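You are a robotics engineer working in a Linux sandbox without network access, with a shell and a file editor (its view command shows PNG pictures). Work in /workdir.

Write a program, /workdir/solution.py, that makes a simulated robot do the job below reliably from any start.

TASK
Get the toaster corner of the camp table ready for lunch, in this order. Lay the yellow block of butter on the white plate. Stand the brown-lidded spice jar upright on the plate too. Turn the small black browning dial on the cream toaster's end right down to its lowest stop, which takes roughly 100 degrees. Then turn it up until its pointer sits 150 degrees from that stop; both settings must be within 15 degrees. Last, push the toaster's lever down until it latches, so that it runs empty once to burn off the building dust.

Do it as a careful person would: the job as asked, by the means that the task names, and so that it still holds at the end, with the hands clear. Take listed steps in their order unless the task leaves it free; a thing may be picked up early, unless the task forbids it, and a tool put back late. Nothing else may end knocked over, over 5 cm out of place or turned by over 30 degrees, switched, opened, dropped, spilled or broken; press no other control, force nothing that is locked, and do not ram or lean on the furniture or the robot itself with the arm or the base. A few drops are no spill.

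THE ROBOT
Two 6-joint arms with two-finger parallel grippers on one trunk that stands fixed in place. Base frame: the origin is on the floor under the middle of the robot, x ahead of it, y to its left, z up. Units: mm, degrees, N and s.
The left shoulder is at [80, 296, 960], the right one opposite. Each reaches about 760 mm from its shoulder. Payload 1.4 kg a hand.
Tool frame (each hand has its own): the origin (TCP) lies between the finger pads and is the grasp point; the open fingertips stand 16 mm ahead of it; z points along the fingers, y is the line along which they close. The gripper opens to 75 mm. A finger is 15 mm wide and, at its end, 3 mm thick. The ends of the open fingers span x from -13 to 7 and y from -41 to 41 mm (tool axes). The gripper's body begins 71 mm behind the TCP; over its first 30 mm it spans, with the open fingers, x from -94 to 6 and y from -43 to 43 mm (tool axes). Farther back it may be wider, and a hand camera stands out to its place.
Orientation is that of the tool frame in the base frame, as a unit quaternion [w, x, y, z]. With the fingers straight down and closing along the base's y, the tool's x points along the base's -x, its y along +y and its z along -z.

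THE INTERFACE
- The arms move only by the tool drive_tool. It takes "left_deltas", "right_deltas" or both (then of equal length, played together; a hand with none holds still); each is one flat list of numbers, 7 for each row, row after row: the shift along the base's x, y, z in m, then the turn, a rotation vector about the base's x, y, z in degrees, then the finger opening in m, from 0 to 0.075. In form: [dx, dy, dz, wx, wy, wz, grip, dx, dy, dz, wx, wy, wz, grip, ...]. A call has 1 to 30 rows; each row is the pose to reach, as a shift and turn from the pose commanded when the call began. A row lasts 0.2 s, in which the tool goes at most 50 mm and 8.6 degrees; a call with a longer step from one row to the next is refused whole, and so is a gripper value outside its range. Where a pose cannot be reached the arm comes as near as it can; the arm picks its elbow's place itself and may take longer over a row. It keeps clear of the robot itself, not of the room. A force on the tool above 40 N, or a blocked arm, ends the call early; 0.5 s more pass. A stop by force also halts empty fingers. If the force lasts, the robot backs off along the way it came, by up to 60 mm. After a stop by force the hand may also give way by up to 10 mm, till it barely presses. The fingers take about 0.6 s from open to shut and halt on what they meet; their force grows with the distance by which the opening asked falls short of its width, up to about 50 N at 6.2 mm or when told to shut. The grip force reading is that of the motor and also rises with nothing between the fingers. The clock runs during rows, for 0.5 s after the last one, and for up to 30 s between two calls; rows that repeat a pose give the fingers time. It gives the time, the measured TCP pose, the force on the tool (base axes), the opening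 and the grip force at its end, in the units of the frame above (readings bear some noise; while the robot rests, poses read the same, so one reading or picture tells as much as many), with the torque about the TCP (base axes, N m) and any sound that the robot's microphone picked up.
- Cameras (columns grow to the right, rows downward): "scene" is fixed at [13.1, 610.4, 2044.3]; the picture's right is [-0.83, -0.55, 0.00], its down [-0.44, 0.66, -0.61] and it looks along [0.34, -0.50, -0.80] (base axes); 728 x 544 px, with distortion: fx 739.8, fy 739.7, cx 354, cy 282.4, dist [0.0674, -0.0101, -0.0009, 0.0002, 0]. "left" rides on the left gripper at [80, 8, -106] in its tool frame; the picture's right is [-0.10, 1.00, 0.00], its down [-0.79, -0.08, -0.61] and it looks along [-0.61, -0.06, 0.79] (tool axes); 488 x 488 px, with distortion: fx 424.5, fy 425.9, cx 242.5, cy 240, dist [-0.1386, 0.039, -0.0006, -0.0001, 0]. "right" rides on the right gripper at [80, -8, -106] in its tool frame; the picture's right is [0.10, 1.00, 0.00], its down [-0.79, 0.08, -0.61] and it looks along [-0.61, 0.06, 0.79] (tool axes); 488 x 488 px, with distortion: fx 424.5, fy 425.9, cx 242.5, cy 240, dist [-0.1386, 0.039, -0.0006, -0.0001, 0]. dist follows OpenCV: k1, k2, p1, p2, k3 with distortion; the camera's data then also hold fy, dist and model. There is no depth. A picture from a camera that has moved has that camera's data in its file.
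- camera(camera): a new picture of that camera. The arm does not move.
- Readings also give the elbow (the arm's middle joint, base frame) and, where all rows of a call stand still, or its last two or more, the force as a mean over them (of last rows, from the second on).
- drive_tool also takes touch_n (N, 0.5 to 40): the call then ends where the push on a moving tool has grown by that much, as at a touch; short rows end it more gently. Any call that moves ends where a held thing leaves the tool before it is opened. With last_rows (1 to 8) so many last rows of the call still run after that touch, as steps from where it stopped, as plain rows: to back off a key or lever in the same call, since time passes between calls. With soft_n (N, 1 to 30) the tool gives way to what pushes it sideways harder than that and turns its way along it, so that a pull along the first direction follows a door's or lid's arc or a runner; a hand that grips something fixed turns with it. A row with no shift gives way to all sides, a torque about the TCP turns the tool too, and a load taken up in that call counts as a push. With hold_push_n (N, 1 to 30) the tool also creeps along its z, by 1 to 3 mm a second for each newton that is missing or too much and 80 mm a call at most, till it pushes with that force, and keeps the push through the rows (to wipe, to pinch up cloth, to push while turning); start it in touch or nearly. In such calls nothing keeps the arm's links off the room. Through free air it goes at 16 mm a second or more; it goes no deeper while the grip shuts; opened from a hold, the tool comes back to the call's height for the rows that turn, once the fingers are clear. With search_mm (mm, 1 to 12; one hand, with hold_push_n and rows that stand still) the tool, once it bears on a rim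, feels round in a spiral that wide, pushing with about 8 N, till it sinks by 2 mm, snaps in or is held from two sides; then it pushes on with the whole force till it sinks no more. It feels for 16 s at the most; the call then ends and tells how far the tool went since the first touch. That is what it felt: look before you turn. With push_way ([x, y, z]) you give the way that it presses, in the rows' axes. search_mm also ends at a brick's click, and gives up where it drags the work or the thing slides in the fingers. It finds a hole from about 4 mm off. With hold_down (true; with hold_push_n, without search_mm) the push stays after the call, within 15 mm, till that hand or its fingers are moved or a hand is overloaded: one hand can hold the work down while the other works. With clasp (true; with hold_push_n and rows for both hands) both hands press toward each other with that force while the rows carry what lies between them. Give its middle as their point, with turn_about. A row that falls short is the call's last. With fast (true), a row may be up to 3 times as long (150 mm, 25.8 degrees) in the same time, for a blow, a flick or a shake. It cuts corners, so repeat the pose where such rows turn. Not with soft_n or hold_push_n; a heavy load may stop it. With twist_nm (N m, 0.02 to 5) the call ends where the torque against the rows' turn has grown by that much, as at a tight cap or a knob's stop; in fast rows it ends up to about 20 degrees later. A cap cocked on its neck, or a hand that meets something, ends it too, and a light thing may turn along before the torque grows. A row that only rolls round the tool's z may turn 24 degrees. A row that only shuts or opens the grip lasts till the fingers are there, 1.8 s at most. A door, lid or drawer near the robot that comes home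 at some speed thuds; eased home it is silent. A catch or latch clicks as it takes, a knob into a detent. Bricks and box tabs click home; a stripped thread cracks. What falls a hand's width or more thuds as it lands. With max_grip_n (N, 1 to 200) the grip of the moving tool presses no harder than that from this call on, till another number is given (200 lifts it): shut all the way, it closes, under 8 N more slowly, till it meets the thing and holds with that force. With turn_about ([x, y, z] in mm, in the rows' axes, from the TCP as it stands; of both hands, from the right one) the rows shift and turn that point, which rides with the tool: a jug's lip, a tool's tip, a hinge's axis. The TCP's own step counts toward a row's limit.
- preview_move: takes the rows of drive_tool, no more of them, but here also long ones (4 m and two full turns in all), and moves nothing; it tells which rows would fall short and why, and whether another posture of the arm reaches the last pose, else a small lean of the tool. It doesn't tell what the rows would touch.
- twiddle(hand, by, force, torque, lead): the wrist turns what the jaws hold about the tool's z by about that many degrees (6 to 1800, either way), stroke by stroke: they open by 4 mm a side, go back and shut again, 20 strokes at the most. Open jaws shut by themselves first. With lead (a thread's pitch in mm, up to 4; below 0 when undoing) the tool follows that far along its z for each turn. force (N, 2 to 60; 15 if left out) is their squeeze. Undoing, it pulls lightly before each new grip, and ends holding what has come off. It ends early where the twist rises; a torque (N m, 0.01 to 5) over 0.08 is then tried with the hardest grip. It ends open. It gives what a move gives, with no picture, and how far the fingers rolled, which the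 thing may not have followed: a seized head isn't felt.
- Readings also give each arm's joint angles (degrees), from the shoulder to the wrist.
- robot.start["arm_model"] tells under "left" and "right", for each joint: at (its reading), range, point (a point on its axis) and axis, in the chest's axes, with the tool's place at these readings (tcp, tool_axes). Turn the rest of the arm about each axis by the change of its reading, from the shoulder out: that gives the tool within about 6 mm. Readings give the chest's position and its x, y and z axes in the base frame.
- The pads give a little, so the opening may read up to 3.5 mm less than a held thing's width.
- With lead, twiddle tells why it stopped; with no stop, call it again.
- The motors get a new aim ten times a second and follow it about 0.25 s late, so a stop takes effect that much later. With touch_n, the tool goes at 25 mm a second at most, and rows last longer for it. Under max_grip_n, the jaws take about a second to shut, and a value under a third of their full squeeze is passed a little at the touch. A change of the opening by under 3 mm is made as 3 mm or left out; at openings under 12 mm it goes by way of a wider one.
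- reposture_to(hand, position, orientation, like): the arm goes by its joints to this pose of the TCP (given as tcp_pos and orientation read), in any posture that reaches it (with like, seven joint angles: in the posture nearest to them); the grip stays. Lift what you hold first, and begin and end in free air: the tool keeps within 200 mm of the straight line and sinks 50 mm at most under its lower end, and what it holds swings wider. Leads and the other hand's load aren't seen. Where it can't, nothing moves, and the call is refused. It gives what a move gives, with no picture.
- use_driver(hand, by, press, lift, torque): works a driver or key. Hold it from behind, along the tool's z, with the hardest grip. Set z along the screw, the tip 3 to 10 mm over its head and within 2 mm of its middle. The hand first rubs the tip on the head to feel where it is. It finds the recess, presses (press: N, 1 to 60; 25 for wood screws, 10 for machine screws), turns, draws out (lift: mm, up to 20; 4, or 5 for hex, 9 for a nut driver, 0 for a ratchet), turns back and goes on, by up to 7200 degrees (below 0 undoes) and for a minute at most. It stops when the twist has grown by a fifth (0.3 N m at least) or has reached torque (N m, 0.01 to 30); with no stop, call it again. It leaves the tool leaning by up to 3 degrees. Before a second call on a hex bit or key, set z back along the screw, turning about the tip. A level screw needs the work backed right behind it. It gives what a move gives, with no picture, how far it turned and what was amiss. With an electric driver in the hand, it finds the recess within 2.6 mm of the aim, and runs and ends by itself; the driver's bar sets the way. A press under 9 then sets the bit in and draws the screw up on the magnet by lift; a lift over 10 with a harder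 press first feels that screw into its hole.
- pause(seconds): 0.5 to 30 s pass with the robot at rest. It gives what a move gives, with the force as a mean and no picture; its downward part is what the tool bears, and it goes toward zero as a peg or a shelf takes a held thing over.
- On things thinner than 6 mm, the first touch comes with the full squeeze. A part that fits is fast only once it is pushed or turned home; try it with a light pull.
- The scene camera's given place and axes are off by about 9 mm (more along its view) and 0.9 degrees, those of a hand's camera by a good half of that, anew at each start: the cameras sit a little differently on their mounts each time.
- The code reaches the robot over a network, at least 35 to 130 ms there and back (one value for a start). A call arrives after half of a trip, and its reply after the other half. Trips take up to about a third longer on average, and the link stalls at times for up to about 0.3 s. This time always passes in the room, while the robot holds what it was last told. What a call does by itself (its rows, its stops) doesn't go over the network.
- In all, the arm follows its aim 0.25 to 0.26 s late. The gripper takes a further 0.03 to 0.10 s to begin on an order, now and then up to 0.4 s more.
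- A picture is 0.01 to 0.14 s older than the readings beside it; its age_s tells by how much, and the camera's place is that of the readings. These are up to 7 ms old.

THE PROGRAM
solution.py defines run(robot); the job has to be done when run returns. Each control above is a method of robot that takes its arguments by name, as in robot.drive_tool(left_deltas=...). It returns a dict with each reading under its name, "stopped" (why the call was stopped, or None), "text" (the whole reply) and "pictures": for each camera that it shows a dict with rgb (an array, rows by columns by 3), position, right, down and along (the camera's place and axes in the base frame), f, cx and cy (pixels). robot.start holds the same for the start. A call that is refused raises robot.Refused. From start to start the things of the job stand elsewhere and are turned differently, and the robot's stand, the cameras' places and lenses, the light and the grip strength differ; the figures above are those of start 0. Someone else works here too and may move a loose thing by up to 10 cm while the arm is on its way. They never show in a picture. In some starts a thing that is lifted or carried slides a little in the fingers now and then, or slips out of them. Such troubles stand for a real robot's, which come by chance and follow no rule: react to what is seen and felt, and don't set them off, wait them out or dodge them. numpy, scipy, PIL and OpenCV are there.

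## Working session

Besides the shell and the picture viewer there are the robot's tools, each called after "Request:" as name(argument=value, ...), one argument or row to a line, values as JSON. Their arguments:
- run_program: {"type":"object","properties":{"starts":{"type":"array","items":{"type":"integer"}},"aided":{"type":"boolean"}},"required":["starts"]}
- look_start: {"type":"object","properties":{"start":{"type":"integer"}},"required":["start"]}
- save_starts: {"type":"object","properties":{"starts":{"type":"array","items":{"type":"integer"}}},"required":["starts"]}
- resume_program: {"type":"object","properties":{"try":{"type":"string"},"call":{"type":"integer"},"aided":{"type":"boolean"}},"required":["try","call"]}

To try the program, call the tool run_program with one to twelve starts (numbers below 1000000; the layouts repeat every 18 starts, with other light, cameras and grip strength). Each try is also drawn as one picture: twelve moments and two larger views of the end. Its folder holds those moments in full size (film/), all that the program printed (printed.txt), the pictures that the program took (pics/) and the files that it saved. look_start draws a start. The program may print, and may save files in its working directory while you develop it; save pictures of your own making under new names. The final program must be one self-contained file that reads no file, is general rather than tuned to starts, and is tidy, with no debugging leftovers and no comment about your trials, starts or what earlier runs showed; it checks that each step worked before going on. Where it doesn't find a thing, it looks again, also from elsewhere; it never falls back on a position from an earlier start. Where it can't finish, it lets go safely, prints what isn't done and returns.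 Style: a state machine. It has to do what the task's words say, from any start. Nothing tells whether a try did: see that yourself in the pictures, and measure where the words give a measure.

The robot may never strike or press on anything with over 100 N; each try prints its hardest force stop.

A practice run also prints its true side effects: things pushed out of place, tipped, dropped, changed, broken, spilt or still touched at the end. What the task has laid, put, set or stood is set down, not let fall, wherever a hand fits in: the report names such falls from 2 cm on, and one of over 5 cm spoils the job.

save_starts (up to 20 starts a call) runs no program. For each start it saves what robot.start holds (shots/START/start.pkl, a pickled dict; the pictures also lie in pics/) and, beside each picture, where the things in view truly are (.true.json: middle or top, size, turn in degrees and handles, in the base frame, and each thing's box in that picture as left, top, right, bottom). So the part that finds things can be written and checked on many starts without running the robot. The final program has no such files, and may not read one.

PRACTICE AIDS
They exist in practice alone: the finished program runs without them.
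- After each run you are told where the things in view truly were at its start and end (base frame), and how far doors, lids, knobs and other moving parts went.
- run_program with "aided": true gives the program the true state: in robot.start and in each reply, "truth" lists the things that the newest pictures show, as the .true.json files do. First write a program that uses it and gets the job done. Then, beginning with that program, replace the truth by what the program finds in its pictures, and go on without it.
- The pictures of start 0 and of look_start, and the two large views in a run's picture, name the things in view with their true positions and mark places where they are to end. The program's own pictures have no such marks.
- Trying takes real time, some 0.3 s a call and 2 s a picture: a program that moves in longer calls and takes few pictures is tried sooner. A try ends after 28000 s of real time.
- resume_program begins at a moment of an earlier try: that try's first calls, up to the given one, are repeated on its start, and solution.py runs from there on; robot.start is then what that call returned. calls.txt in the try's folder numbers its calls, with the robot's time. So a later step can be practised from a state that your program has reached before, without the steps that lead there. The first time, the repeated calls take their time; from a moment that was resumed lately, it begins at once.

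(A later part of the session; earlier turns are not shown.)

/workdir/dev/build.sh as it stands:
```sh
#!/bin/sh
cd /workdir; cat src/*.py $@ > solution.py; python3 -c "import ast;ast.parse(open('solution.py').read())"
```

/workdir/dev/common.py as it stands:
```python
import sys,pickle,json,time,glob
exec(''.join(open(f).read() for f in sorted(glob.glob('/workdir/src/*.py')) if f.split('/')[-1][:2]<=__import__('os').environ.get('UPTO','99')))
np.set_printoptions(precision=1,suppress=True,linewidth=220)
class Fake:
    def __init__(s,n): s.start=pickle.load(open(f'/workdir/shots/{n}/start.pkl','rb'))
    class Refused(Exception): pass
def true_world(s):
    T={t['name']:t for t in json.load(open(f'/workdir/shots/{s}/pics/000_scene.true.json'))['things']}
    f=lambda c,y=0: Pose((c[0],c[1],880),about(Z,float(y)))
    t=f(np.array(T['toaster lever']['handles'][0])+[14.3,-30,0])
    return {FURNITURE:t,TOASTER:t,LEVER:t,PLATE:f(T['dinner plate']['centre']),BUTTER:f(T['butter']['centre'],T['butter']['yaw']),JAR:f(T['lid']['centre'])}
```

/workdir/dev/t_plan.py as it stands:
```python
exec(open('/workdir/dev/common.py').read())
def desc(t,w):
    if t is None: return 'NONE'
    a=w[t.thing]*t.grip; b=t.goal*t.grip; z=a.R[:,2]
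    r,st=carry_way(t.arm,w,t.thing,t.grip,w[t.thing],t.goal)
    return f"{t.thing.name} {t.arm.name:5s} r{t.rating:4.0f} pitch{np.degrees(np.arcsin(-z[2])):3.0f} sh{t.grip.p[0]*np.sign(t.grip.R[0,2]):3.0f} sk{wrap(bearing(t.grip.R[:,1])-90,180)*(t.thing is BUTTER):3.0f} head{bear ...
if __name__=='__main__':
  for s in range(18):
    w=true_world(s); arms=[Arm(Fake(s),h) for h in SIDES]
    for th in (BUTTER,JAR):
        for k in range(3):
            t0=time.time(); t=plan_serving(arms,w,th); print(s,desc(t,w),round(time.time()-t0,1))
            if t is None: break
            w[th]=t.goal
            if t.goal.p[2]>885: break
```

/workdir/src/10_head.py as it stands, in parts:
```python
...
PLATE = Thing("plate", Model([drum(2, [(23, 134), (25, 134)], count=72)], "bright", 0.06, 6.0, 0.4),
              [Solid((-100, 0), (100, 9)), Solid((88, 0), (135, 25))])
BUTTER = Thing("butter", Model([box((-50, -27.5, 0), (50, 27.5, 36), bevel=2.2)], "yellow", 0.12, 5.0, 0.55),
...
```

View /tmp/o.png

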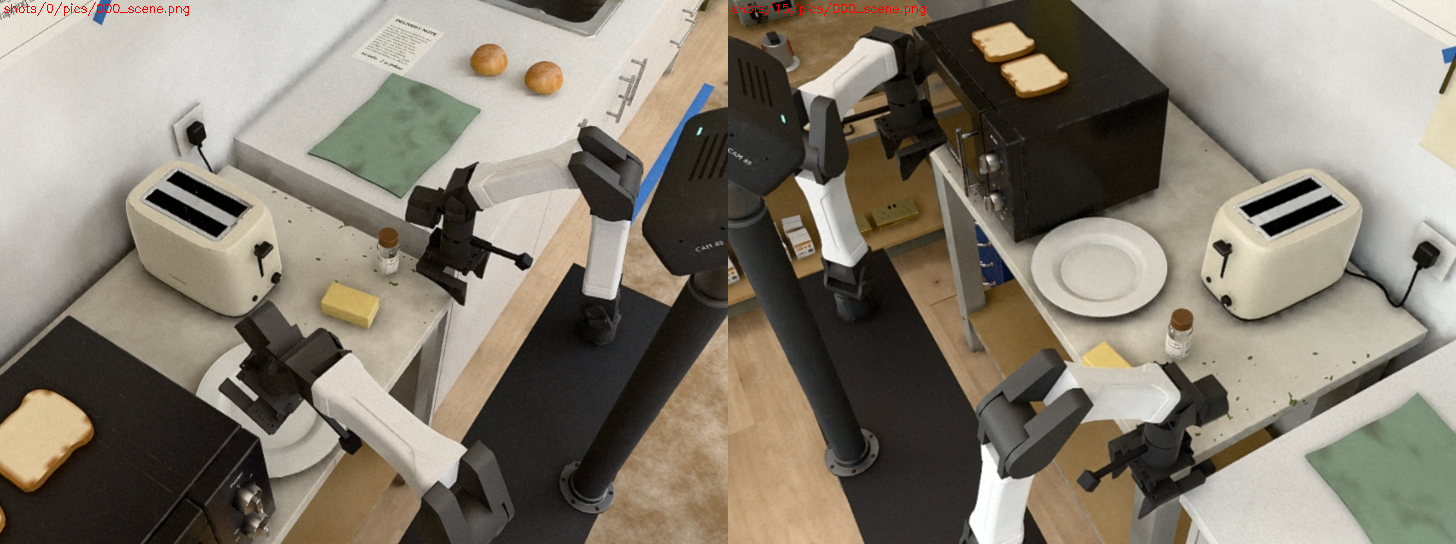

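```bash
cd /workdir; sed -i 's/Solid((-100, 0), (100, 9))/Solid((-100, 0), (100, WELL_HEIGHT))/' src/10_head.py; python3 dev/t_plan.py | cut -c1-150 | awk '{print}' | grep -E "TABLE|NONE|h70|h130|r  1[0-2]|r   "; dev/build.sh dev/rec.py
```

```text
1 butter right r  17 pitch 57 sh -6 sk-10 head   41->  -10 sp  64,  92 at('TABLE', array([441.3, -20. ])) way 13 h70 as45 3.6
2 butter right r  22 pitch 45 sh  6 sk  0 head   54->   20 sp 147,  97 at('TABLE', array([486.3,  30. ])) way 25 h43 as0 2.6
3 butter left  r  11 pitch 50 sh  6 sk 10 head  -68->  -30 sp  18,  87 at[18.  21.4] way 20 h43 as45 2.1
11 butter right r  19 pitch 57 sh  6 sk  0 head  -29->  -20 sp  49,  72 at('TABLE', array([441.3, -20. ])) way 24 h43 as0 2.4
16 butter right r  12 pitch 50 sh  6 sk-10 head   85->   60 sp  82,  22 at[-26.3   9.6] way  8 h43 as0 0.7
17 butter right r  19 pitch 57 sh  6 sk-10 head   31->   10 sp  20,  42 at('TABLE', array([486.3,  30. ])) way 19 h43 as45 4.0
```

Request:
run_program(
  starts=[4,7],
)

```text
start 4: the program ran to its end; ended at 397 s after 198 calls; force stops 0; side effects: none; picture: runs/013_start4/film.png
truly, at the start (base frame, mm): butter middle [439.0, -37.0, 898.0], turned -13.0 degrees; dinner plate middle [512.0, 184.0, 892.0], turned 93.0 degrees; spice jar middle [543.0, -68.0, 930.0], turned -31.0 degrees; toaster browning dial middle [662.0, 20.0, 918.0], turned to 100.0 degrees (shut 0.0, open 250.0); toaster lever middle [771.0, 50.0, 1006.0], slid to -0.0 (shut 0.0, open 76.0); microwave power dial middle [380.0, 426.0, 1074.0], turned to 180.0 degrees (shut 0.0, open 180.0); lid middle [543.0, -68.0, 974.0], turned -31.0 degrees; microwave door middle [408.0, 656.0, 1021.0], turned to 0.0 degrees (shut 0.0, open 100.0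); toaster cancel button middle [665.0, 80.0, 918.0], slid to -0.0 (shut 0.0, open 2.0)
truly, at the end (base frame, mm): butter middle [514.0, 208.0, 904.0], turned 1.0 degrees; dinner plate middle [512.0, 184.0, 892.0], turned 93.0 degrees; spice jar middle [509.0, 141.0, 936.0], turned 45.0 degrees; toaster browning dial middle [660.0, 17.0, 918.0], turned to 149.8 degrees (shut 0.0, open 250.0); toaster lever middle [769.0, 48.0, 931.0], slid to 75.4 (shut 0.0, open 76.0); microwave timer dial middle [380.0, 426.0, 977.0], turned to 0.0 degrees (shut 0.0, open 300.0); microwave power dial middle [380.0, 426.0, 1074.0], turned to 180.0 degrees (shut 0.0, open 180.0); lid middle [509.0, 141.0, 981.0], turned 45.0 degrees; microwave door middle [408.0, 656.0, 1021.0], turned to 0.0 degrees (shut 0.0, open 100.0)
truly, parts that move: toaster browning dial turns from 0 (shut) to 250 (open) degrees: 100 at the start, -0 to 152.3 on the way, 149.8 at the end; toaster lever slides from 0 (shut) to 76 (open) mm: -0 at the start, -0 to 75.4 on the way, 75.4 at the end; microwave power dial turns from 0 (shut) to 180 (open) degrees: 180 at the start, 180 to 180 on the way, 180 at the end; microwave door turns from 0 (shut) to 100 (open) degrees: 0 at the start, 0 to 0 on the way, 0 at the end; toaster cancel button slides from 0 (shut) to 2 (open) mm: -0 at the start, -0 to -0 on the way, -0 at the end; microwave timer dial turns from 0 (shut) to 300 (open) degrees: 0 at the start, 0 to 0 on the way, 0 at the end
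PICK: the butter is 78 mm from where it was
done: butter laid on the plate
done: spice jar stood on the plate
done: dial turned down to its stop
done: dial turned up by 150 degrees
done: lever latched

start 7: the program ran to its end; ended at 281 s after 104 calls; force stops 0; side effects: none; picture: runs/013_start7/film.png
truly, at the start (base frame, mm): butter middle [557.0, -110.0, 898.0], turned 168.0 degrees; dinner plate middle [568.0, 109.0, 892.0], turned 92.0 degrees; spice jar middle [596.0, -247.0, 930.0], turned 19.0 degrees; toaster browning dial middle [712.0, -80.0, 918.0], turned to 100.0 degrees (shut 0.0, open 250.0); toaster lever middle [821.0, -50.0, 1006.0], slid to -0.0 (shut 0.0, open 76.0); microwave power dial middle [430.0, 327.0, 1074.0], turned to 180.0 degrees (shut 0.0, open 180.0); lid middle [596.0, -247.0, 974.0], turned 19.0 degrees; microwave door middle [458.0, 556.0, 1021.0], turned to 0.0 degrees (shut 0.0, open 100.0); slice of bread middle [638.0, 329.0, 1157.0]
truly, at the end (base frame, mm): butter middle [557.0, -110.0, 898.0], turned 168.0 degrees; dinner plate middle [568.0, 109.0, 892.0], turned 92.0 degrees; spice jar middle [596.0, -247.0, 930.0], turned 19.0 degrees; toaster browning dial middle [712.0, -80.0, 918.0], turned to 100.0 degrees (shut 0.0, open 250.0); toaster lever middle [821.0, -50.0, 1006.0], slid to -0.0 (shut 0.0, open 76.0); microwave timer dial middle [430.0, 327.0, 977.0], turned to 0.0 degrees (shut 0.0, open 300.0); microwave power dial middle [430.0, 327.0, 1074.0], turned to 180.0 degrees (shut 0.0, open 180.0); microwave door middle [458.0, 556.0, 1021.0], turned to 0.0 degrees (shut 0.0, open 100.0); lid middle [596.0, -247.0, 974.0], turned 19.0 degrees
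truly, parts that move: toaster browning dial turns from 0 (shut) to 250 (open) degrees: 100 at the start, 100 to 100 on the way, 100 at the end; toaster lever slides from 0 (shut) to 76 (open) mm: -0 at the start, -0 to -0 on the way, -0 at the end; microwave power dial turns from 0 (shut) to 180 (open) degrees: 180 at the start, 180 to 180 on the way, 180 at the end; microwave door turns from 0 (shut) to 100 (open) degrees: 0 at the start, 0 to 0 on the way, 0 at the end; microwave timer dial turns from 0 (shut) to 300 (open) degrees: 0 at the start, 0 to 0 on the way, 0 at the end; toaster cancel button slides from 0 (shut) to 2 (open) mm: -0 at the start, -0 to -0 on the way, -0 at the end
PICK: the butter is not in sight where it was
PICK: the butter is not in sight where it was
PICK: the butter is not in sight where it was
PICK: the butter is not in sight where it was
PICK: the butter is not in sight where it was
PICK: the butter is not in sight where it was
PICK: the butter is not in sight where it was
not done: butter laid on the plate; spice jar stood on the plate; dial turned down to its stop; dial turned up by 150 degrees; lever latched
```

```bash
cd /workdir; cat > dev/n.sh <<'E'
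#!/bin/sh
# n.sh RUN FROM TO : compact notes by line numbers
sed -n "${2:-1},${3:-999}p" /workdir/runs/$1/notes.txt | sed 's/dq \[[^]]*\]//; s/array//g; s/  */ /g' | cut -c1-170
E
chmod +x dev/n.sh; dev/n.sh 013_start7 1 34; c=$(grep "locate yellow 1 None" runs/013_start7/notes.txt | head -2 | sed 's/\[\([0-9]*\)\].*/\1/'); COLS=2 python3 dev/overlay.py runs/013_start7 /tmp/o.png $c
```

```text
[0] == PARK
[1] r t4 n19 at [ 176. -301. 987.] off [-1.5 -1.3 -0.4 -0.2 0. -0.4] strain [ 0.4 0.3 -0.2 -0.2 -0.2 0.1] F [0. 0. 0.] gap 75.0 0.1
[2] l t10 n24 at [175. 300. 988.] off [-1.7 0.1 0.7 0.5 -0.4 -0.4] strain [-0.7 0.8 -0.1 -0.2 -0.6 -0.2] F [ 1. -3. 3.] gap 75.0 0.1
[2] == ORIENT
[3] locate dark 3 (([719.1, -80.6, 877.2]), 0.9, [1.0, 0.97])
[4] locate dark 3 (([719.2, -80.5, 879.9]), 0.9, [1.0, 0.97])
[5] r t17 n29 at [ 411. -177. 1077.] off [ 0.1 5.3 -2.9 0.5 0.5 0.4] strain [-0.1 -0.2 -0.2 0. 0.4 -0.3] F [-4. -2. -4.] gap 75.0 0.1
[6] mount right [ 4.9 1.7 -2.1 0. -0.1 -0.3]
[6] locate dark 4 (([708.6, -84.1, 861.3]), 0.4, [1.0, 0.94])
[6] correct right by [-1.4 -0.4 1.2 0.5 -3.2 0.5] error [-1.4 -0.4 1.2 0.5 -3.2 0.5]
[7] r t24 n30 at [ 175. -303. 991.] off [-0.3 -2.9 1.8 -1. -0.7 -0. ] strain [-0.2 0.4 0. -0.1 -0.7 -0.1] F [1. 2. 3.] gap 75.0 0.1
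[9] l t32 n32 at [ 385. 116. 1074.] off [ 4.7 1.1 -5.5 -0.1 0.8 0.2] strain [ 0.1 -0.3 0. 0. 0.1 0.1] F [-6. 5. -6.] gap 75.0 0.1
[10] mount left [-0.4 -3.6 3.2 0.1 -0.1 -0.1]
[10] locate dark 4 (([716.4, -90. , 888.5]), -0.6, [1.0, 0.94])
[10] correct left by [ -9.1 -3.3 -13.2 1.3 -1.6 1.6] error [-10.4 -3.7 -13.2 1.3 -1.6 1.6]
[12] l t39 n32 at [166. 298. 976.] off [-0.9 1.4 1.7 0.3 -0.4 0.2] strain [ 0.2 0.5 -0.3 -0. -0.1 0.2] F [ 1. -2. 1.] gap 75.0 0.1
[12] == SURVEY
[13] locate dark 3 (([719.2, -80.5, 879.9]), 0.9, [1.0, 0.97])
[13] locate bright 1 (([564.1, 102.9, 878.7]), -0.1, [1.0, 0.99])
[13] locate brown 1 (([ 591.8, -255.9, 889.4]), -1.4, [1.0, 0.98])
[13] locate yellow 1 (([ 558.2, -112.7, 875. ]), 170.1, [1.0, 0.99])
[13] == PICK butter right 22 goal [492.6 -73.7 880. ]
[15] r t54 n53 at [ 510. -108. 954.] off [ 0.3 -0.2 -3.9 0.3 0.7 0.3] strain [ 0.1 -0. 0.1 -0.2 0.2 -0. ] F [-7. -6. -3.] gap 75.0 0.0
[16] locate yellow 1 (([ 564.1, -113. , 874.6]), 168.9, [1.0, 0.98])
[16] correct right by [-6.3 -5.4 6.6 0.7 1.3 1.2] error [-7.7 -5.8 7.8 1.1 -1.8 1.7]
[17] r t55 n2 at [ 515. -110. 951.] off [-1.5 -0.6 0.2 -0.2 0.2 -0. ] strain [ 0.1 -0.1 0.3 -0.6 0.2 0. ] F [ 0. -0. -0.] gap 75.0 0.1
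[18] r t57 n4 at [ 542. -115. 927.] off [ 1. -0.8 0.8 -0. -0.3 -0.2] strain [ 0.1 -0. 0.3 -0.4 0. -0. ] F [-0. 0. 1.] gap 75.0 0.1
[19] locate yellow 1 (([ 556.5, -119.9, 881.1]), 169.5, [1.0, 0.9])
[19] correct right by [-0.6 3.4 -1.1 -0. 0. 0.6] error [-8.3 -2.4 6.7 1.1 -1.8 2.3]
[20] r t58 n3 at [ 560. -117. 904.] off [-1.5 0.3 -1.4 -0.1 -0.1 0.2] strain [-0. 0.2 -0.5 0.3 -0.1 0.1] F [-8. -4. -1.] gap 75.0 0.0
[21] locate yellow 1 None
[21] TROUBLE in pick the butter is not in sight where it was
[21] == RECOVER
[22] r t59 n2 at [ 560. -117. 904.] off [-0.2 0.1 0.3 0.1 -0.1 0.1] strain [ 0. 0.3 -0.7 0.6 -0. 0.3] F [-4. -2. -0.] gap 75.0 0.0
```

View /tmp/o.png

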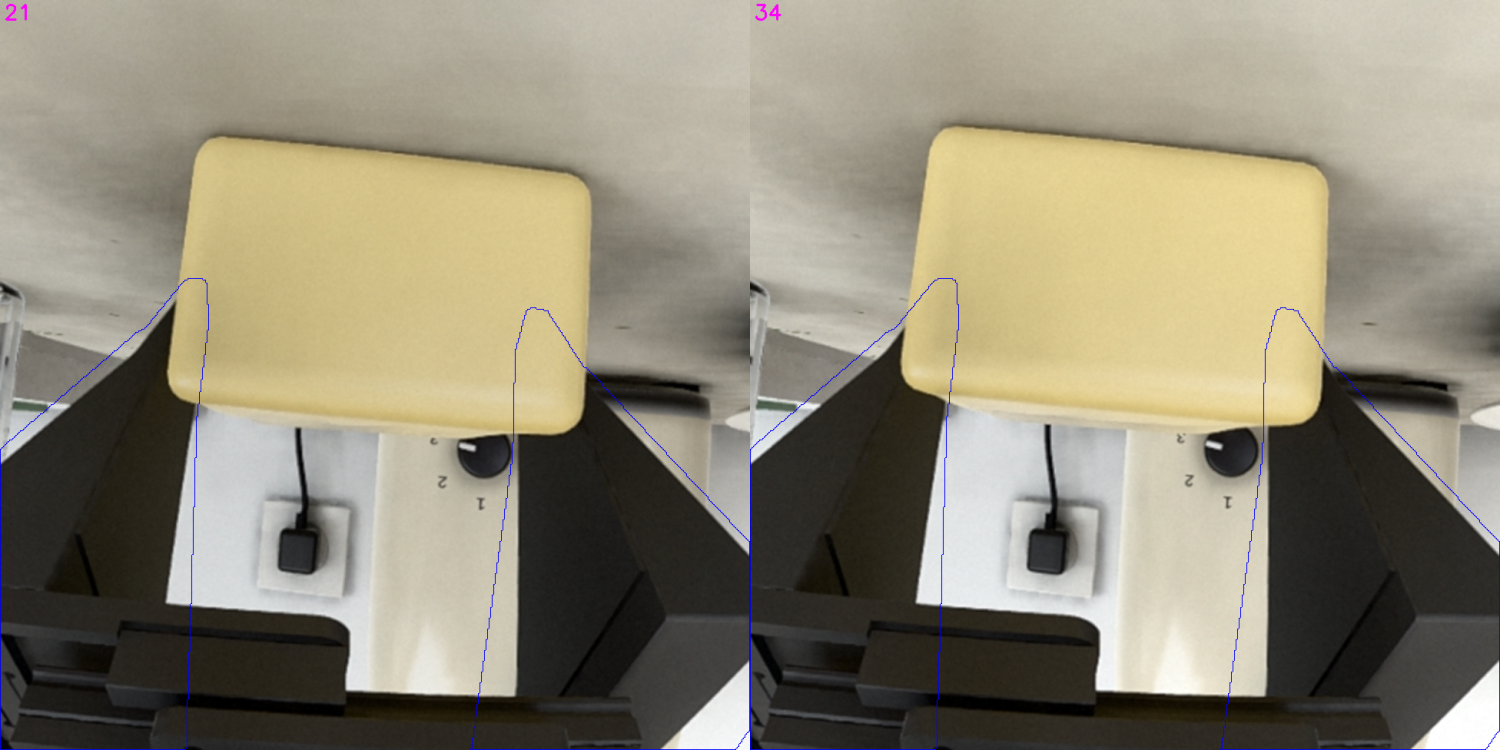

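```bash
cd /workdir; ls; wc -l src/*.py dev/*; cat src/10_head.py src/20_vision.py
```

```text
dev
pics
runs
shots
solution.py
src
start0
     216 src/10_head.py
     173 src/20_vision.py
     239 src/30_arm.py
     167 src/40_plan.py
     413 src/50_job.py
      52 dev/ba.py
       2 dev/build.sh
      11 dev/common.py
      28 dev/e1.py
      30 dev/e2.py
      27 dev/e3.py
      27 dev/handshape.py
      49 dev/kin.py
      17 dev/kin0.py
      36 dev/kin_lib.py
      19 dev/lib.py
    9525 dev/m0.png
   10527 dev/m1.png
   10167 dev/m2.png
      11 dev/mont.py
       3 dev/n.sh
      17 dev/overlay.py
      52 dev/rec.py
      25 dev/slots.py
      21 dev/slots2.py
      15 dev/summ.py
      12 dev/t_but.py
      10 dev/t_dial.py
      39 dev/t_finger.py
      21 dev/t_lid.py
      11 dev/t_log.py
      11 dev/t_over.py
       9 dev/t_park.py
      15 dev/t_plan.py
      27 dev/t_play.py
      12 dev/t_scene.py
      18 dev/t_size.py
   10779 dev/v.png
    9478 dev/v2.png
      38 dev/vis.py
      22 dev/x_base.py
      24 dev/x_lever1.py
      10 dev/x_lever2.py
   52405 total
"""Gets the toaster corner ready: butter and spice jar onto the plate, dial set, lever latched.

The scene camera tells roughly where things are. The hand cameras, calibrated on their own
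fingertips, guide the last stretch of each move. Units are mm and degrees, in the base frame.
"""
from contextlib import suppress
from dataclasses import dataclass
from enum import Enum, auto
from functools import cached_property
from itertools import product

import cv2
import numpy as np
from scipy.spatial.transform import Rotation

# ---------------------------------------------------------------------------- geometry

X, Y, Z = np.eye(3)
norm = np.linalg.norm


def turn(vector):
    """The rotation matrix of a rotation vector in degrees; also of a stack of them."""
    vector = np.array(vector, float)
    matrices = Rotation.from_rotvec(vector.reshape(-1, 3), degrees=True).as_matrix()
    return matrices.reshape(vector.shape + (3,))


def turn_vector(matrix):
    return Rotation.from_matrix(np.array(matrix)).as_rotvec(degrees=True)


def about(axis, angle):
    return turn(np.multiply.outer(angle, axis))


def wrap(angle, period=360.0):
    return (angle + period / 2) % period - period / 2


def bearing(vector):
    return np.degrees(np.arctan2(vector[..., 1], vector[..., 0]))


def lattice(*ranges):
    """All points of a grid, from one list of values for each axis."""
    return np.stack(np.meshgrid(*ranges, indexing="ij"), -1).reshape(-1, len(ranges)).astype(float)


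def span(reach, step):
    return np.arange(-(reach // step), reach // step + 1) * step


class Pose:
    """A rigid frame, or a stack of them."""

    def __init__(self, p=(0, 0, 0), R=np.eye(3)):
        shape = np.broadcast_shapes(np.shape(p)[:-1], np.shape(R)[:-2])
        self.p, self.R = p + np.zeros(shape + (3,)), R + np.zeros(shape + (3, 3))

    def __call__(self, points):
        return np.asarray(points) @ self.R.swapaxes(-1, -2) + self.p[..., None, :]

    def __mul__(self, other):
        return Pose((self.R @ other.p[..., None])[..., 0] + self.p, self.R @ other.R)

    def __getitem__(self, index):
        index = index if isinstance(index, tuple) else (index,)
        return Pose(self.p[(*index, slice(None))], self.R[(*index, slice(None), slice(None))])

    def inverse(self):
        return Pose(R=self.R.swapaxes(-1, -2)) * Pose(-self.p)

    def shifted(self, shift):
        return Pose(self.p + shift, self.R)

    def backed(self, distance):
        """Drawn back along its own z."""
        return self.shifted(-distance * self.R[..., 2])

    def nudged(self, step):
        """Shifted by step[:3] and turned about its own origin by step[3:]."""
        return Pose(self.p + step[..., :3], turn(step[..., 3:]) @ self.R)

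    def step_to(self, other):
        return np.concatenate([other.p - self.p, turn_vector(other.R @ self.R.swapaxes(-1, -2))], -1)

    @property
    def yaw(self):
        return bearing(self.R[..., 0])


def line(*poses, pace=15.0):
    """Poses along straight legs through the given ones, about pace mm or pace / 5 degrees apart."""
    legs = []
    for start, end in zip(poses, poses[1:]):
        step = start.step_to(end)
        count = int(max(norm(step[:3]), 5 * norm(step[3:])) / pace) + 1
        legs.append(start.nudged(np.linspace(step / count, step, count)))
    return Pose(np.vstack([leg.p for leg in legs]), np.vstack([leg.R for leg in legs]))


def pointing(heading, pitch):
    """The hand's orientation with the fingers pitched down from level and closing sideways."""
    return about(Z, heading) @ about(Y, np.add(pitch, 90.0))


def box(low, high, bevel=0.0):
    """The corners of a box, with its edges bevelled."""
    low, high = np.array(low, float), np.array(high, float)
    insets = bevel * (1 - np.eye(3)) if bevel else [np.zeros(3)]
    return np.array([c for d in insets for c in product(*zip(low + d, high - d))])


def drum(axis, rings, centre=(0, 0, 0), count=28):
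    """Points on a round body about a coordinate axis; rings are (place on the axis, radius)."""
    a = np.arange(count) * 2 * np.pi / count
    points = np.vstack([np.c_[np.full(count, h), r * np.cos(a), r * np.sin(a)] for h, r in rings])
    return np.roll(points, axis, axis=1) + centre


@dataclass(frozen=True)
class Solid:
    """A box from low to high; with two coordinates, a ring about z from (radius, z) to (radius, z)."""
    low: tuple
    high: tuple
    rounding: float = 0.0

    def distance(self, points):
        if len(self.low) == 2:
            points = np.stack([np.hypot(points[..., 0], points[..., 1]), points[..., 2]], -1)
        gaps = np.maximum(self.low - points, points - self.high) + self.rounding
        return norm(np.maximum(gaps, 0), axis=-1) + np.minimum(gaps.max(-1), 0) - self.rounding


# ---------------------------------------------------------------------------- the things

@dataclass(frozen=True, eq=False)
class Model:
    """Convex parts that stand out from their surroundings in one of a View's colour maps."""
    parts: list
    colour: str
    contrast: float     # a clear edge has at least this step in the colour map
    margin: float       # how far inside and outside the outline the coarse search looks
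    agreement: float = 0.65     # the share of the outline in sight that must lie on edges

    @cached_property
    def middle(self):
        return np.vstack(self.parts).mean(0)


@dataclass(frozen=True, eq=False)
class Thing:
    """Its frame has z up and its origin on the table: under its middle, or under the toaster's dial."""
    name: str
    model: Model
    solids: list
    yaws: tuple = (0,)          # the turns that look different
    grips: Pose = None          # the ways to hold it
    width: float = 0.0          # between the fingers
    squeeze: float = 0.0        # N
    skin: np.ndarray = None     # points on its surface that must clear other things


TABLE_Z = 880.0
WORK_LOW, WORK_HIGH = (280.0, -340.0), (780.0, 340.0)
WELL_HEIGHT, WELL_RADIUS = 6.0, 75.0
DIAL = Pose((0, 0, 38))
DIAL_DEPTH, DIAL_WIDTH = 10.3, 23.0
LEVER_KNOB = Solid((-27.3, 13.5, 152.4), (-5.0, 46.5, 162.0))
LEVER_TRAVEL = 76.0

PANEL_PARTS = [drum(0, [(-DIAL_DEPTH, 10.2), (1 - DIAL_DEPTH, 11.2), (0, 11.5)], DIAL.p),
               drum(0, [(-3.7, 5.6), (-3, 6.3), (0, 6.3)], DIAL.p + 60 * Y),
               box((-1.1, 26.5, 72.3), (-1, 33.5, 150))]
LEVER_PART = box(LEVER_KNOB.low, LEVER_KNOB.high, bevel=1.8)
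SLOT_PARTS = [box((51.2, y, 189.9), (216.5, y + 30, 190)) for y in (-12.6, 43.2)]
TOASTER_END = Model(PANEL_PARTS + [LEVER_PART], "dark", 0.3, 3.0)
PANEL = Model(PANEL_PARTS, "dark", 0.3, 3.0)

TABLE = Solid((-300, -1000, -400), (600, 1000, 0))
CASE = Solid((0, -55, -30), (270, 115, 190), rounding=28.0)
MICROWAVE = Solid((-275, 350, 0), (200, 900, 278))
MICROWAVE_CONTROLS = Solid((-320, 385, 50), (-270, 900, 230))
COUNTER = Solid((-330, -1500, -400), (600, -290, 35))


def grips_at(places, headings, pitches):
    place, heading, pitch = lattice(range(len(places)), headings, pitches).T
    return Pose(np.array(places, float)[place.astype(int)], pointing(heading, pitch))


FURNITURE = Thing("furniture", None, [TABLE, MICROWAVE, MICROWAVE_CONTROLS, COUNTER])
TOASTER = Thing("toaster", Model(SLOT_PARTS + [LEVER_PART], "dark", 0.5, 5.0, 0.5), [CASE], yaws=(-6, 0, 6))
LEVER = Thing("lever", Model([LEVER_PART], "dark", 0.3, 3.0), [LEVER_KNOB])
PLATE = Thing("plate", Model([drum(2, [(23, 134), (25, 134)], count=72)], "bright", 0.06, 6.0, 0.4),
              [Solid((-100, 0), (100, WELL_HEIGHT)), Solid((88, 0), (135, 25))])
BUTTER = Thing("butter", Model([box((-50, -27.5, 0), (50, 27.5, 36), bevel=2.2)], "yellow", 0.12, 5.0, 0.55),
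               [Solid((-50, -27.5, 0), (50, 27.5, 36))], yaws=tuple(range(0, 180, 10)),
               grips=grips_at([(x, 0, 25) for x in (-17, -6, 6, 17)], (-10, 0, 10, 170, 180, 190),
                              (40, 45, 50, 57, 65, 75, 87)), width=55.0, squeeze=5.0,
               skin=lattice(span(50, 25), span(27.5, 27.5), (0, 36)))
JAR = Thing("jar", Model([drum(2, [(85.5, 18.6), (101, 18.6), (102.5, 17.2)])], "brown", 0.12, 4.0, 0.5),
            [Solid((-21.5, 0), (21.5, 103))],
            grips=grips_at([(0, 0, 66)], range(0, 360, 15), range(30, 91, 10)), width=43.0, squeeze=15.0,
            skin=drum(2, [(0, 21.5), (30, 21.5), (103, 21.5)], count=10))

# Points of a finger in the tool frame, as (x, distance from the pad's face, z).
FINGERTIP = [(7, 0, 16), (7, 2.8, 16), (-4.1, 0, 16), (-4.1, 2.8, 16), (5.6, 0, -6), (5.6, 8, -6), (-22.3, 0, -6)]
FINGER_ROOT = [(6, 0, -3), (6, 8, -3), (-21, 0, -3), (-97, 0, -49), (-97, 0, -86), (7, 0, -86), (7, 30, -62)]


def finger_pair(points, opening):
    return [(np.array(points, float) + opening / 2 * Y) * [1, side, 1] for side in (1, -1)]


# ---------------------------------------------------------------------------- seeing

def sample(image, pixels):
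    """The image's values at rows of sub-pixel places; nan outside it."""
    return cv2.remap(image, np.asarray(pixels, np.float32), None, cv2.INTER_LINEAR,
                     borderMode=cv2.BORDER_CONSTANT, borderValue=np.nan)


def camera_of(picture):
    u, _, vt = np.linalg.svd(np.c_[picture["right"], picture["down"], picture["along"]])
    return Pose(picture["position"], u @ vt)


class View:
    """One picture, seen from a camera pose and white-balanced on the table top."""

    def __init__(self, picture, camera):
        self.camera = camera
        self.focal = np.array([picture["f"], picture.get("fy", picture["f"])])
        self.centre = np.array([picture["cx"], picture["cy"]])
        self.lens = picture.get("dist", np.zeros(5))
        rgb = cv2.GaussianBlur(np.asarray(picture["rgb"], np.float32), (0, 0), 0.7)
        self.rgb = rgb / self._table_colour(rgb)
        self.hidden = np.zeros(rgb.shape[:2], np.uint8)

    def project(self, points):
        q = (points - self.camera.p) @ self.camera.R
        depth = np.maximum(q[..., 2], 1.0)
        x, y = q[..., 0] / depth, q[..., 1] / depth
        r2 = np.minimum(x * x + y * y, 1.5)
        k1, k2, p1, p2, k3 = self.lens
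        gain = 1 + r2 * (k1 + r2 * (k2 + r2 * k3))
        return np.stack([x * gain + 2 * p1 * x * y + p2 * (r2 + 2 * x * x),
                         y * gain + 2 * p2 * x * y + p1 * (r2 + 2 * y * y)], -1) * self.focal + self.centre

    def _table_colour(self, rgb):
        spots = self.project(lattice(np.arange(380, 900, 6), np.arange(-270, 270, 6), [TABLE_Z]))
        spots = spots[((spots > 0) & (spots < np.array(rgb.shape[1::-1]) - 1)).all(1)].astype(int)
        for colours in (rgb[spots[:, 1], spots[:, 0]], rgb[::4, ::4].reshape(-1, 3)):
            pale = colours[(colours.min(1) > 0.62 * colours.max(1)) & (colours.mean(1) > 90)]
            if len(pale) > 300:
                level = pale.mean(1, keepdims=True)
                return np.median(pale / level, axis=0) * np.median(level)
        return np.full(3, 170, np.float32)

    def hide(self, bodies):
        """Leaves what lies behind these convex bodies out of all fits."""
        for points in bodies:
            hull = cv2.convexHull(self.project(points).astype(np.int32))
            cv2.fillConvexPoly(self.hidden, hull, 1)
            cv2.polylines(self.hidden, [hull], True, 1, 5)

    @cached_property
    def colours(self):
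        r, g, b = cv2.split(self.rgb)
        return {"bright": (r + g + b) / 3, "dark": -(r + g + b) / 3, "brown": 1.6 * (r - g - 0.15 * b),
                "yellow": (g - b - abs(r - g)) / (np.maximum(r, g) + 0.15)}

    def colour(self, name):
        return np.where(self.hidden, np.nan, self.colours[name]).astype(np.float32)

    def outline(self, model, pose, spacing):
        """Points along the model's silhouette, in its own frame, and their outward normals in the picture."""
        points, tangents = [], []
        for part in model.parts:
            pixels = self.project(pose(part))
            first = cv2.convexHull(pixels.astype(np.float32), returnPoints=False)[:, 0]
            second = np.roll(first, -1)
            marks = np.r_[0, np.cumsum(norm(pixels[second] - pixels[first], axis=1) + 1e-6)]
            count = int(np.clip(marks[-1] / spacing, 16, 600 / spacing))
            places = np.interp((np.arange(count) + 0.5) * marks[-1] / count, marks, np.arange(len(marks)))
            side = places.astype(int)
            tangents.append(part[second[side]] - part[first[side]])
            points.append(part[first[side]] + tangents[-1] * (places - side)[:, None])
        points, tangents = np.vstack(points), np.vstack(tangents)
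        run = self.project(pose(points + 0.01 * tangents)) - self.project(pose(points))
        return points, run[:, ::-1] * [1, -1] / (norm(run, axis=1, keepdims=True) + 1e-9)

    def search(self, model, places, turns):
        """The pose, of all places and turns, whose outline shows the most contrast."""
        image, best, best_score = self.colour(model.colour), None, 0.0
        for R in turns:
            spots = places
            if model.colour in ("yellow", "brown"):
                middles = self.project(places + R @ model.middle)
                spots = places[~(sample(image, middles[None])[0] < model.contrast)]
            if len(spots):
                points, normals = self.outline(model, Pose(np.median(spots, axis=0), R), 8.0)
                outward = model.margin * normals @ self.camera.R.T[:2]
                inside, outside = (sample(image, self.project(spots[:, None] + points @ R.T + way * outward))
                                   for way in (-1, 1))
                scores = np.nan_to_num(np.clip((inside - outside) / model.contrast, -1, 1.3)).mean(1)
                if scores.max() > best_score:
                    best, best_score = Pose(spots[scores.argmax()], R), scores.max()
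        return best

    def edges(self, model, pose, reach):
        """Outline points in sight, their normals, and how far out the nearest clear edge lies (nan: none)."""
        points, normals = self.outline(model, pose, 3.0)
        offsets = span(reach + 2, 0.5)
        rays = self.project(pose(points))[:, None] + normals[:, None] * offsets[:, None]
        profiles = sample(self.colour(model.colour), rays)
        in_sight = np.isfinite(profiles).all(1)
        steps, offsets = (profiles[:, :-6] - profiles[:, 6:])[in_sight], offsets[3:-3]
        crests = (steps[:, 1:-1] >= np.maximum(steps[:, :-2], steps[:, 2:])) * steps[:, 1:-1]
        peak = 1 + (crests * (1 - 0.5 * (offsets[1:-1] / reach) ** 2)).argmax(1)
        before, at, after = (steps[np.arange(len(steps)), peak + k] for k in (-1, 0, 1))
        clear = (at > 0.4 * model.contrast) & (at >= before) & (at >= after)
        distance = offsets[peak] + 0.25 * (before - after) / np.minimum(before - 2 * at + after, -1e-6)
        return points[in_sight], normals[in_sight], np.where(clear, distance, np.nan)

    def fit(self, model, prior, leeway):
        """Draws the outline onto the edges; leeway is how far each of six freedoms may stray from prior."""
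        scale = self.focal[0] / norm(prior.p - self.camera.p)
        stiffness, step = (1.5 / np.array(leeway, float)) ** 2, np.zeros(6)
        for reach in np.round(np.linspace(max(1.5 * model.margin * scale, 4), 3, 6)):
            points, normals, distance = self.edges(model, prior.nudged(step), reach)
            clear = np.isfinite(distance)
            points, normals = points[clear], normals[clear]
            targets = self.project(prior.nudged(step)(points)) + normals * distance[clear, None]
            for _ in range(3):
                trials = prior.nudged(step + 0.01 * np.eye(7, 6, -1))
                offs = ((self.project(trials(points)) - targets) * normals).sum(-1)
                slopes = (offs[1:] - offs[0]) / 0.01
                weighted = slopes / (1 + (3 * offs[0] / reach) ** 2)
                step -= np.linalg.solve(weighted @ slopes.T + np.diag(stiffness), weighted @ offs[0] + stiffness * step)
        return prior.nudged(step)

    def match(self, model, pose):
        """The share of the outline that is in sight, and the share of that which lies on edges."""
        distance = self.edges(model, pose, 3.0)[2]
        return len(distance) / len(self.outline(model, pose, 3.0)[0]), (abs(distance) < 1.5).sum() / (len(distance) + 1)

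    def locate(self, model, places, turns, leeway, in_sight=0.35):
        """The model's pose, or None unless enough of its outline is in sight and lies on edges."""
        rough = self.search(model, places, turns)
        if rough is None:
            return None
        pose = self.fit(model, rough, leeway)
        seen, matched = self.match(model, pose)
        return pose if seen >= in_sight and matched >= model.agreement else None

    def find_near(self, model, expected, reach, leeway, yaws=(0,), in_sight=0.35):
        """Looks for the model within reach of where it is expected, across the line of sight."""
        across = span(reach, max(0.7 * model.margin, reach / 25))
        places = expected.p + lattice(across, across, [0]) @ self.camera.R.T
        return self.locate(model, places, about(Z, yaws) @ expected.R, leeway, in_sight)

    def find_on_table(self, thing, leeway):
        """Looks for a thing all over the table; its pose is as the fit gives it, not set on the table."""
        places = lattice(*(np.arange(low, high, 5) for low, high in zip(WORK_LOW, WORK_HIGH)), [TABLE_Z])
        return self.locate(thing.model, places, about(Z, thing.yaws), leeway, 0.45)

    def slid_to(self, height, model, pose):
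        """The pose moved along the line of sight until it stands upright at this height."""
        ray = pose([model.middle])[0] - self.camera.p
        middle = self.camera.p + ray * (height + model.middle[2] - self.camera.p[2]) / ray[2]
        upright = about(Z, pose.yaw)
        return Pose(middle - upright @ model.middle, upright)

    def pointer(self, toaster):
        """The angle of the dial's white mark, clockwise from the top as seen from outside, or None."""
        angles = np.arange(0, 360, 2.0)
        mark = lattice([-DIAL_DEPTH], (-0.5, 0, 0.5), np.arange(4.0, 9.0, 0.5))
        spots = (toaster * DIAL * Pose(R=about(X, angles)))(mark)
        levels = np.nan_to_num(sample(self.colour("bright"), self.project(spots))).mean(1)
        floor = np.median(levels)
        if levels.max() - floor < 0.15:
            return None
        near = abs(wrap(angles - angles[levels.argmax()])) < 25
        weights = near * np.maximum(levels - (levels.max() + floor) / 2, 0)
        return bearing(weights @ about(Z, angles)[..., 0])
```

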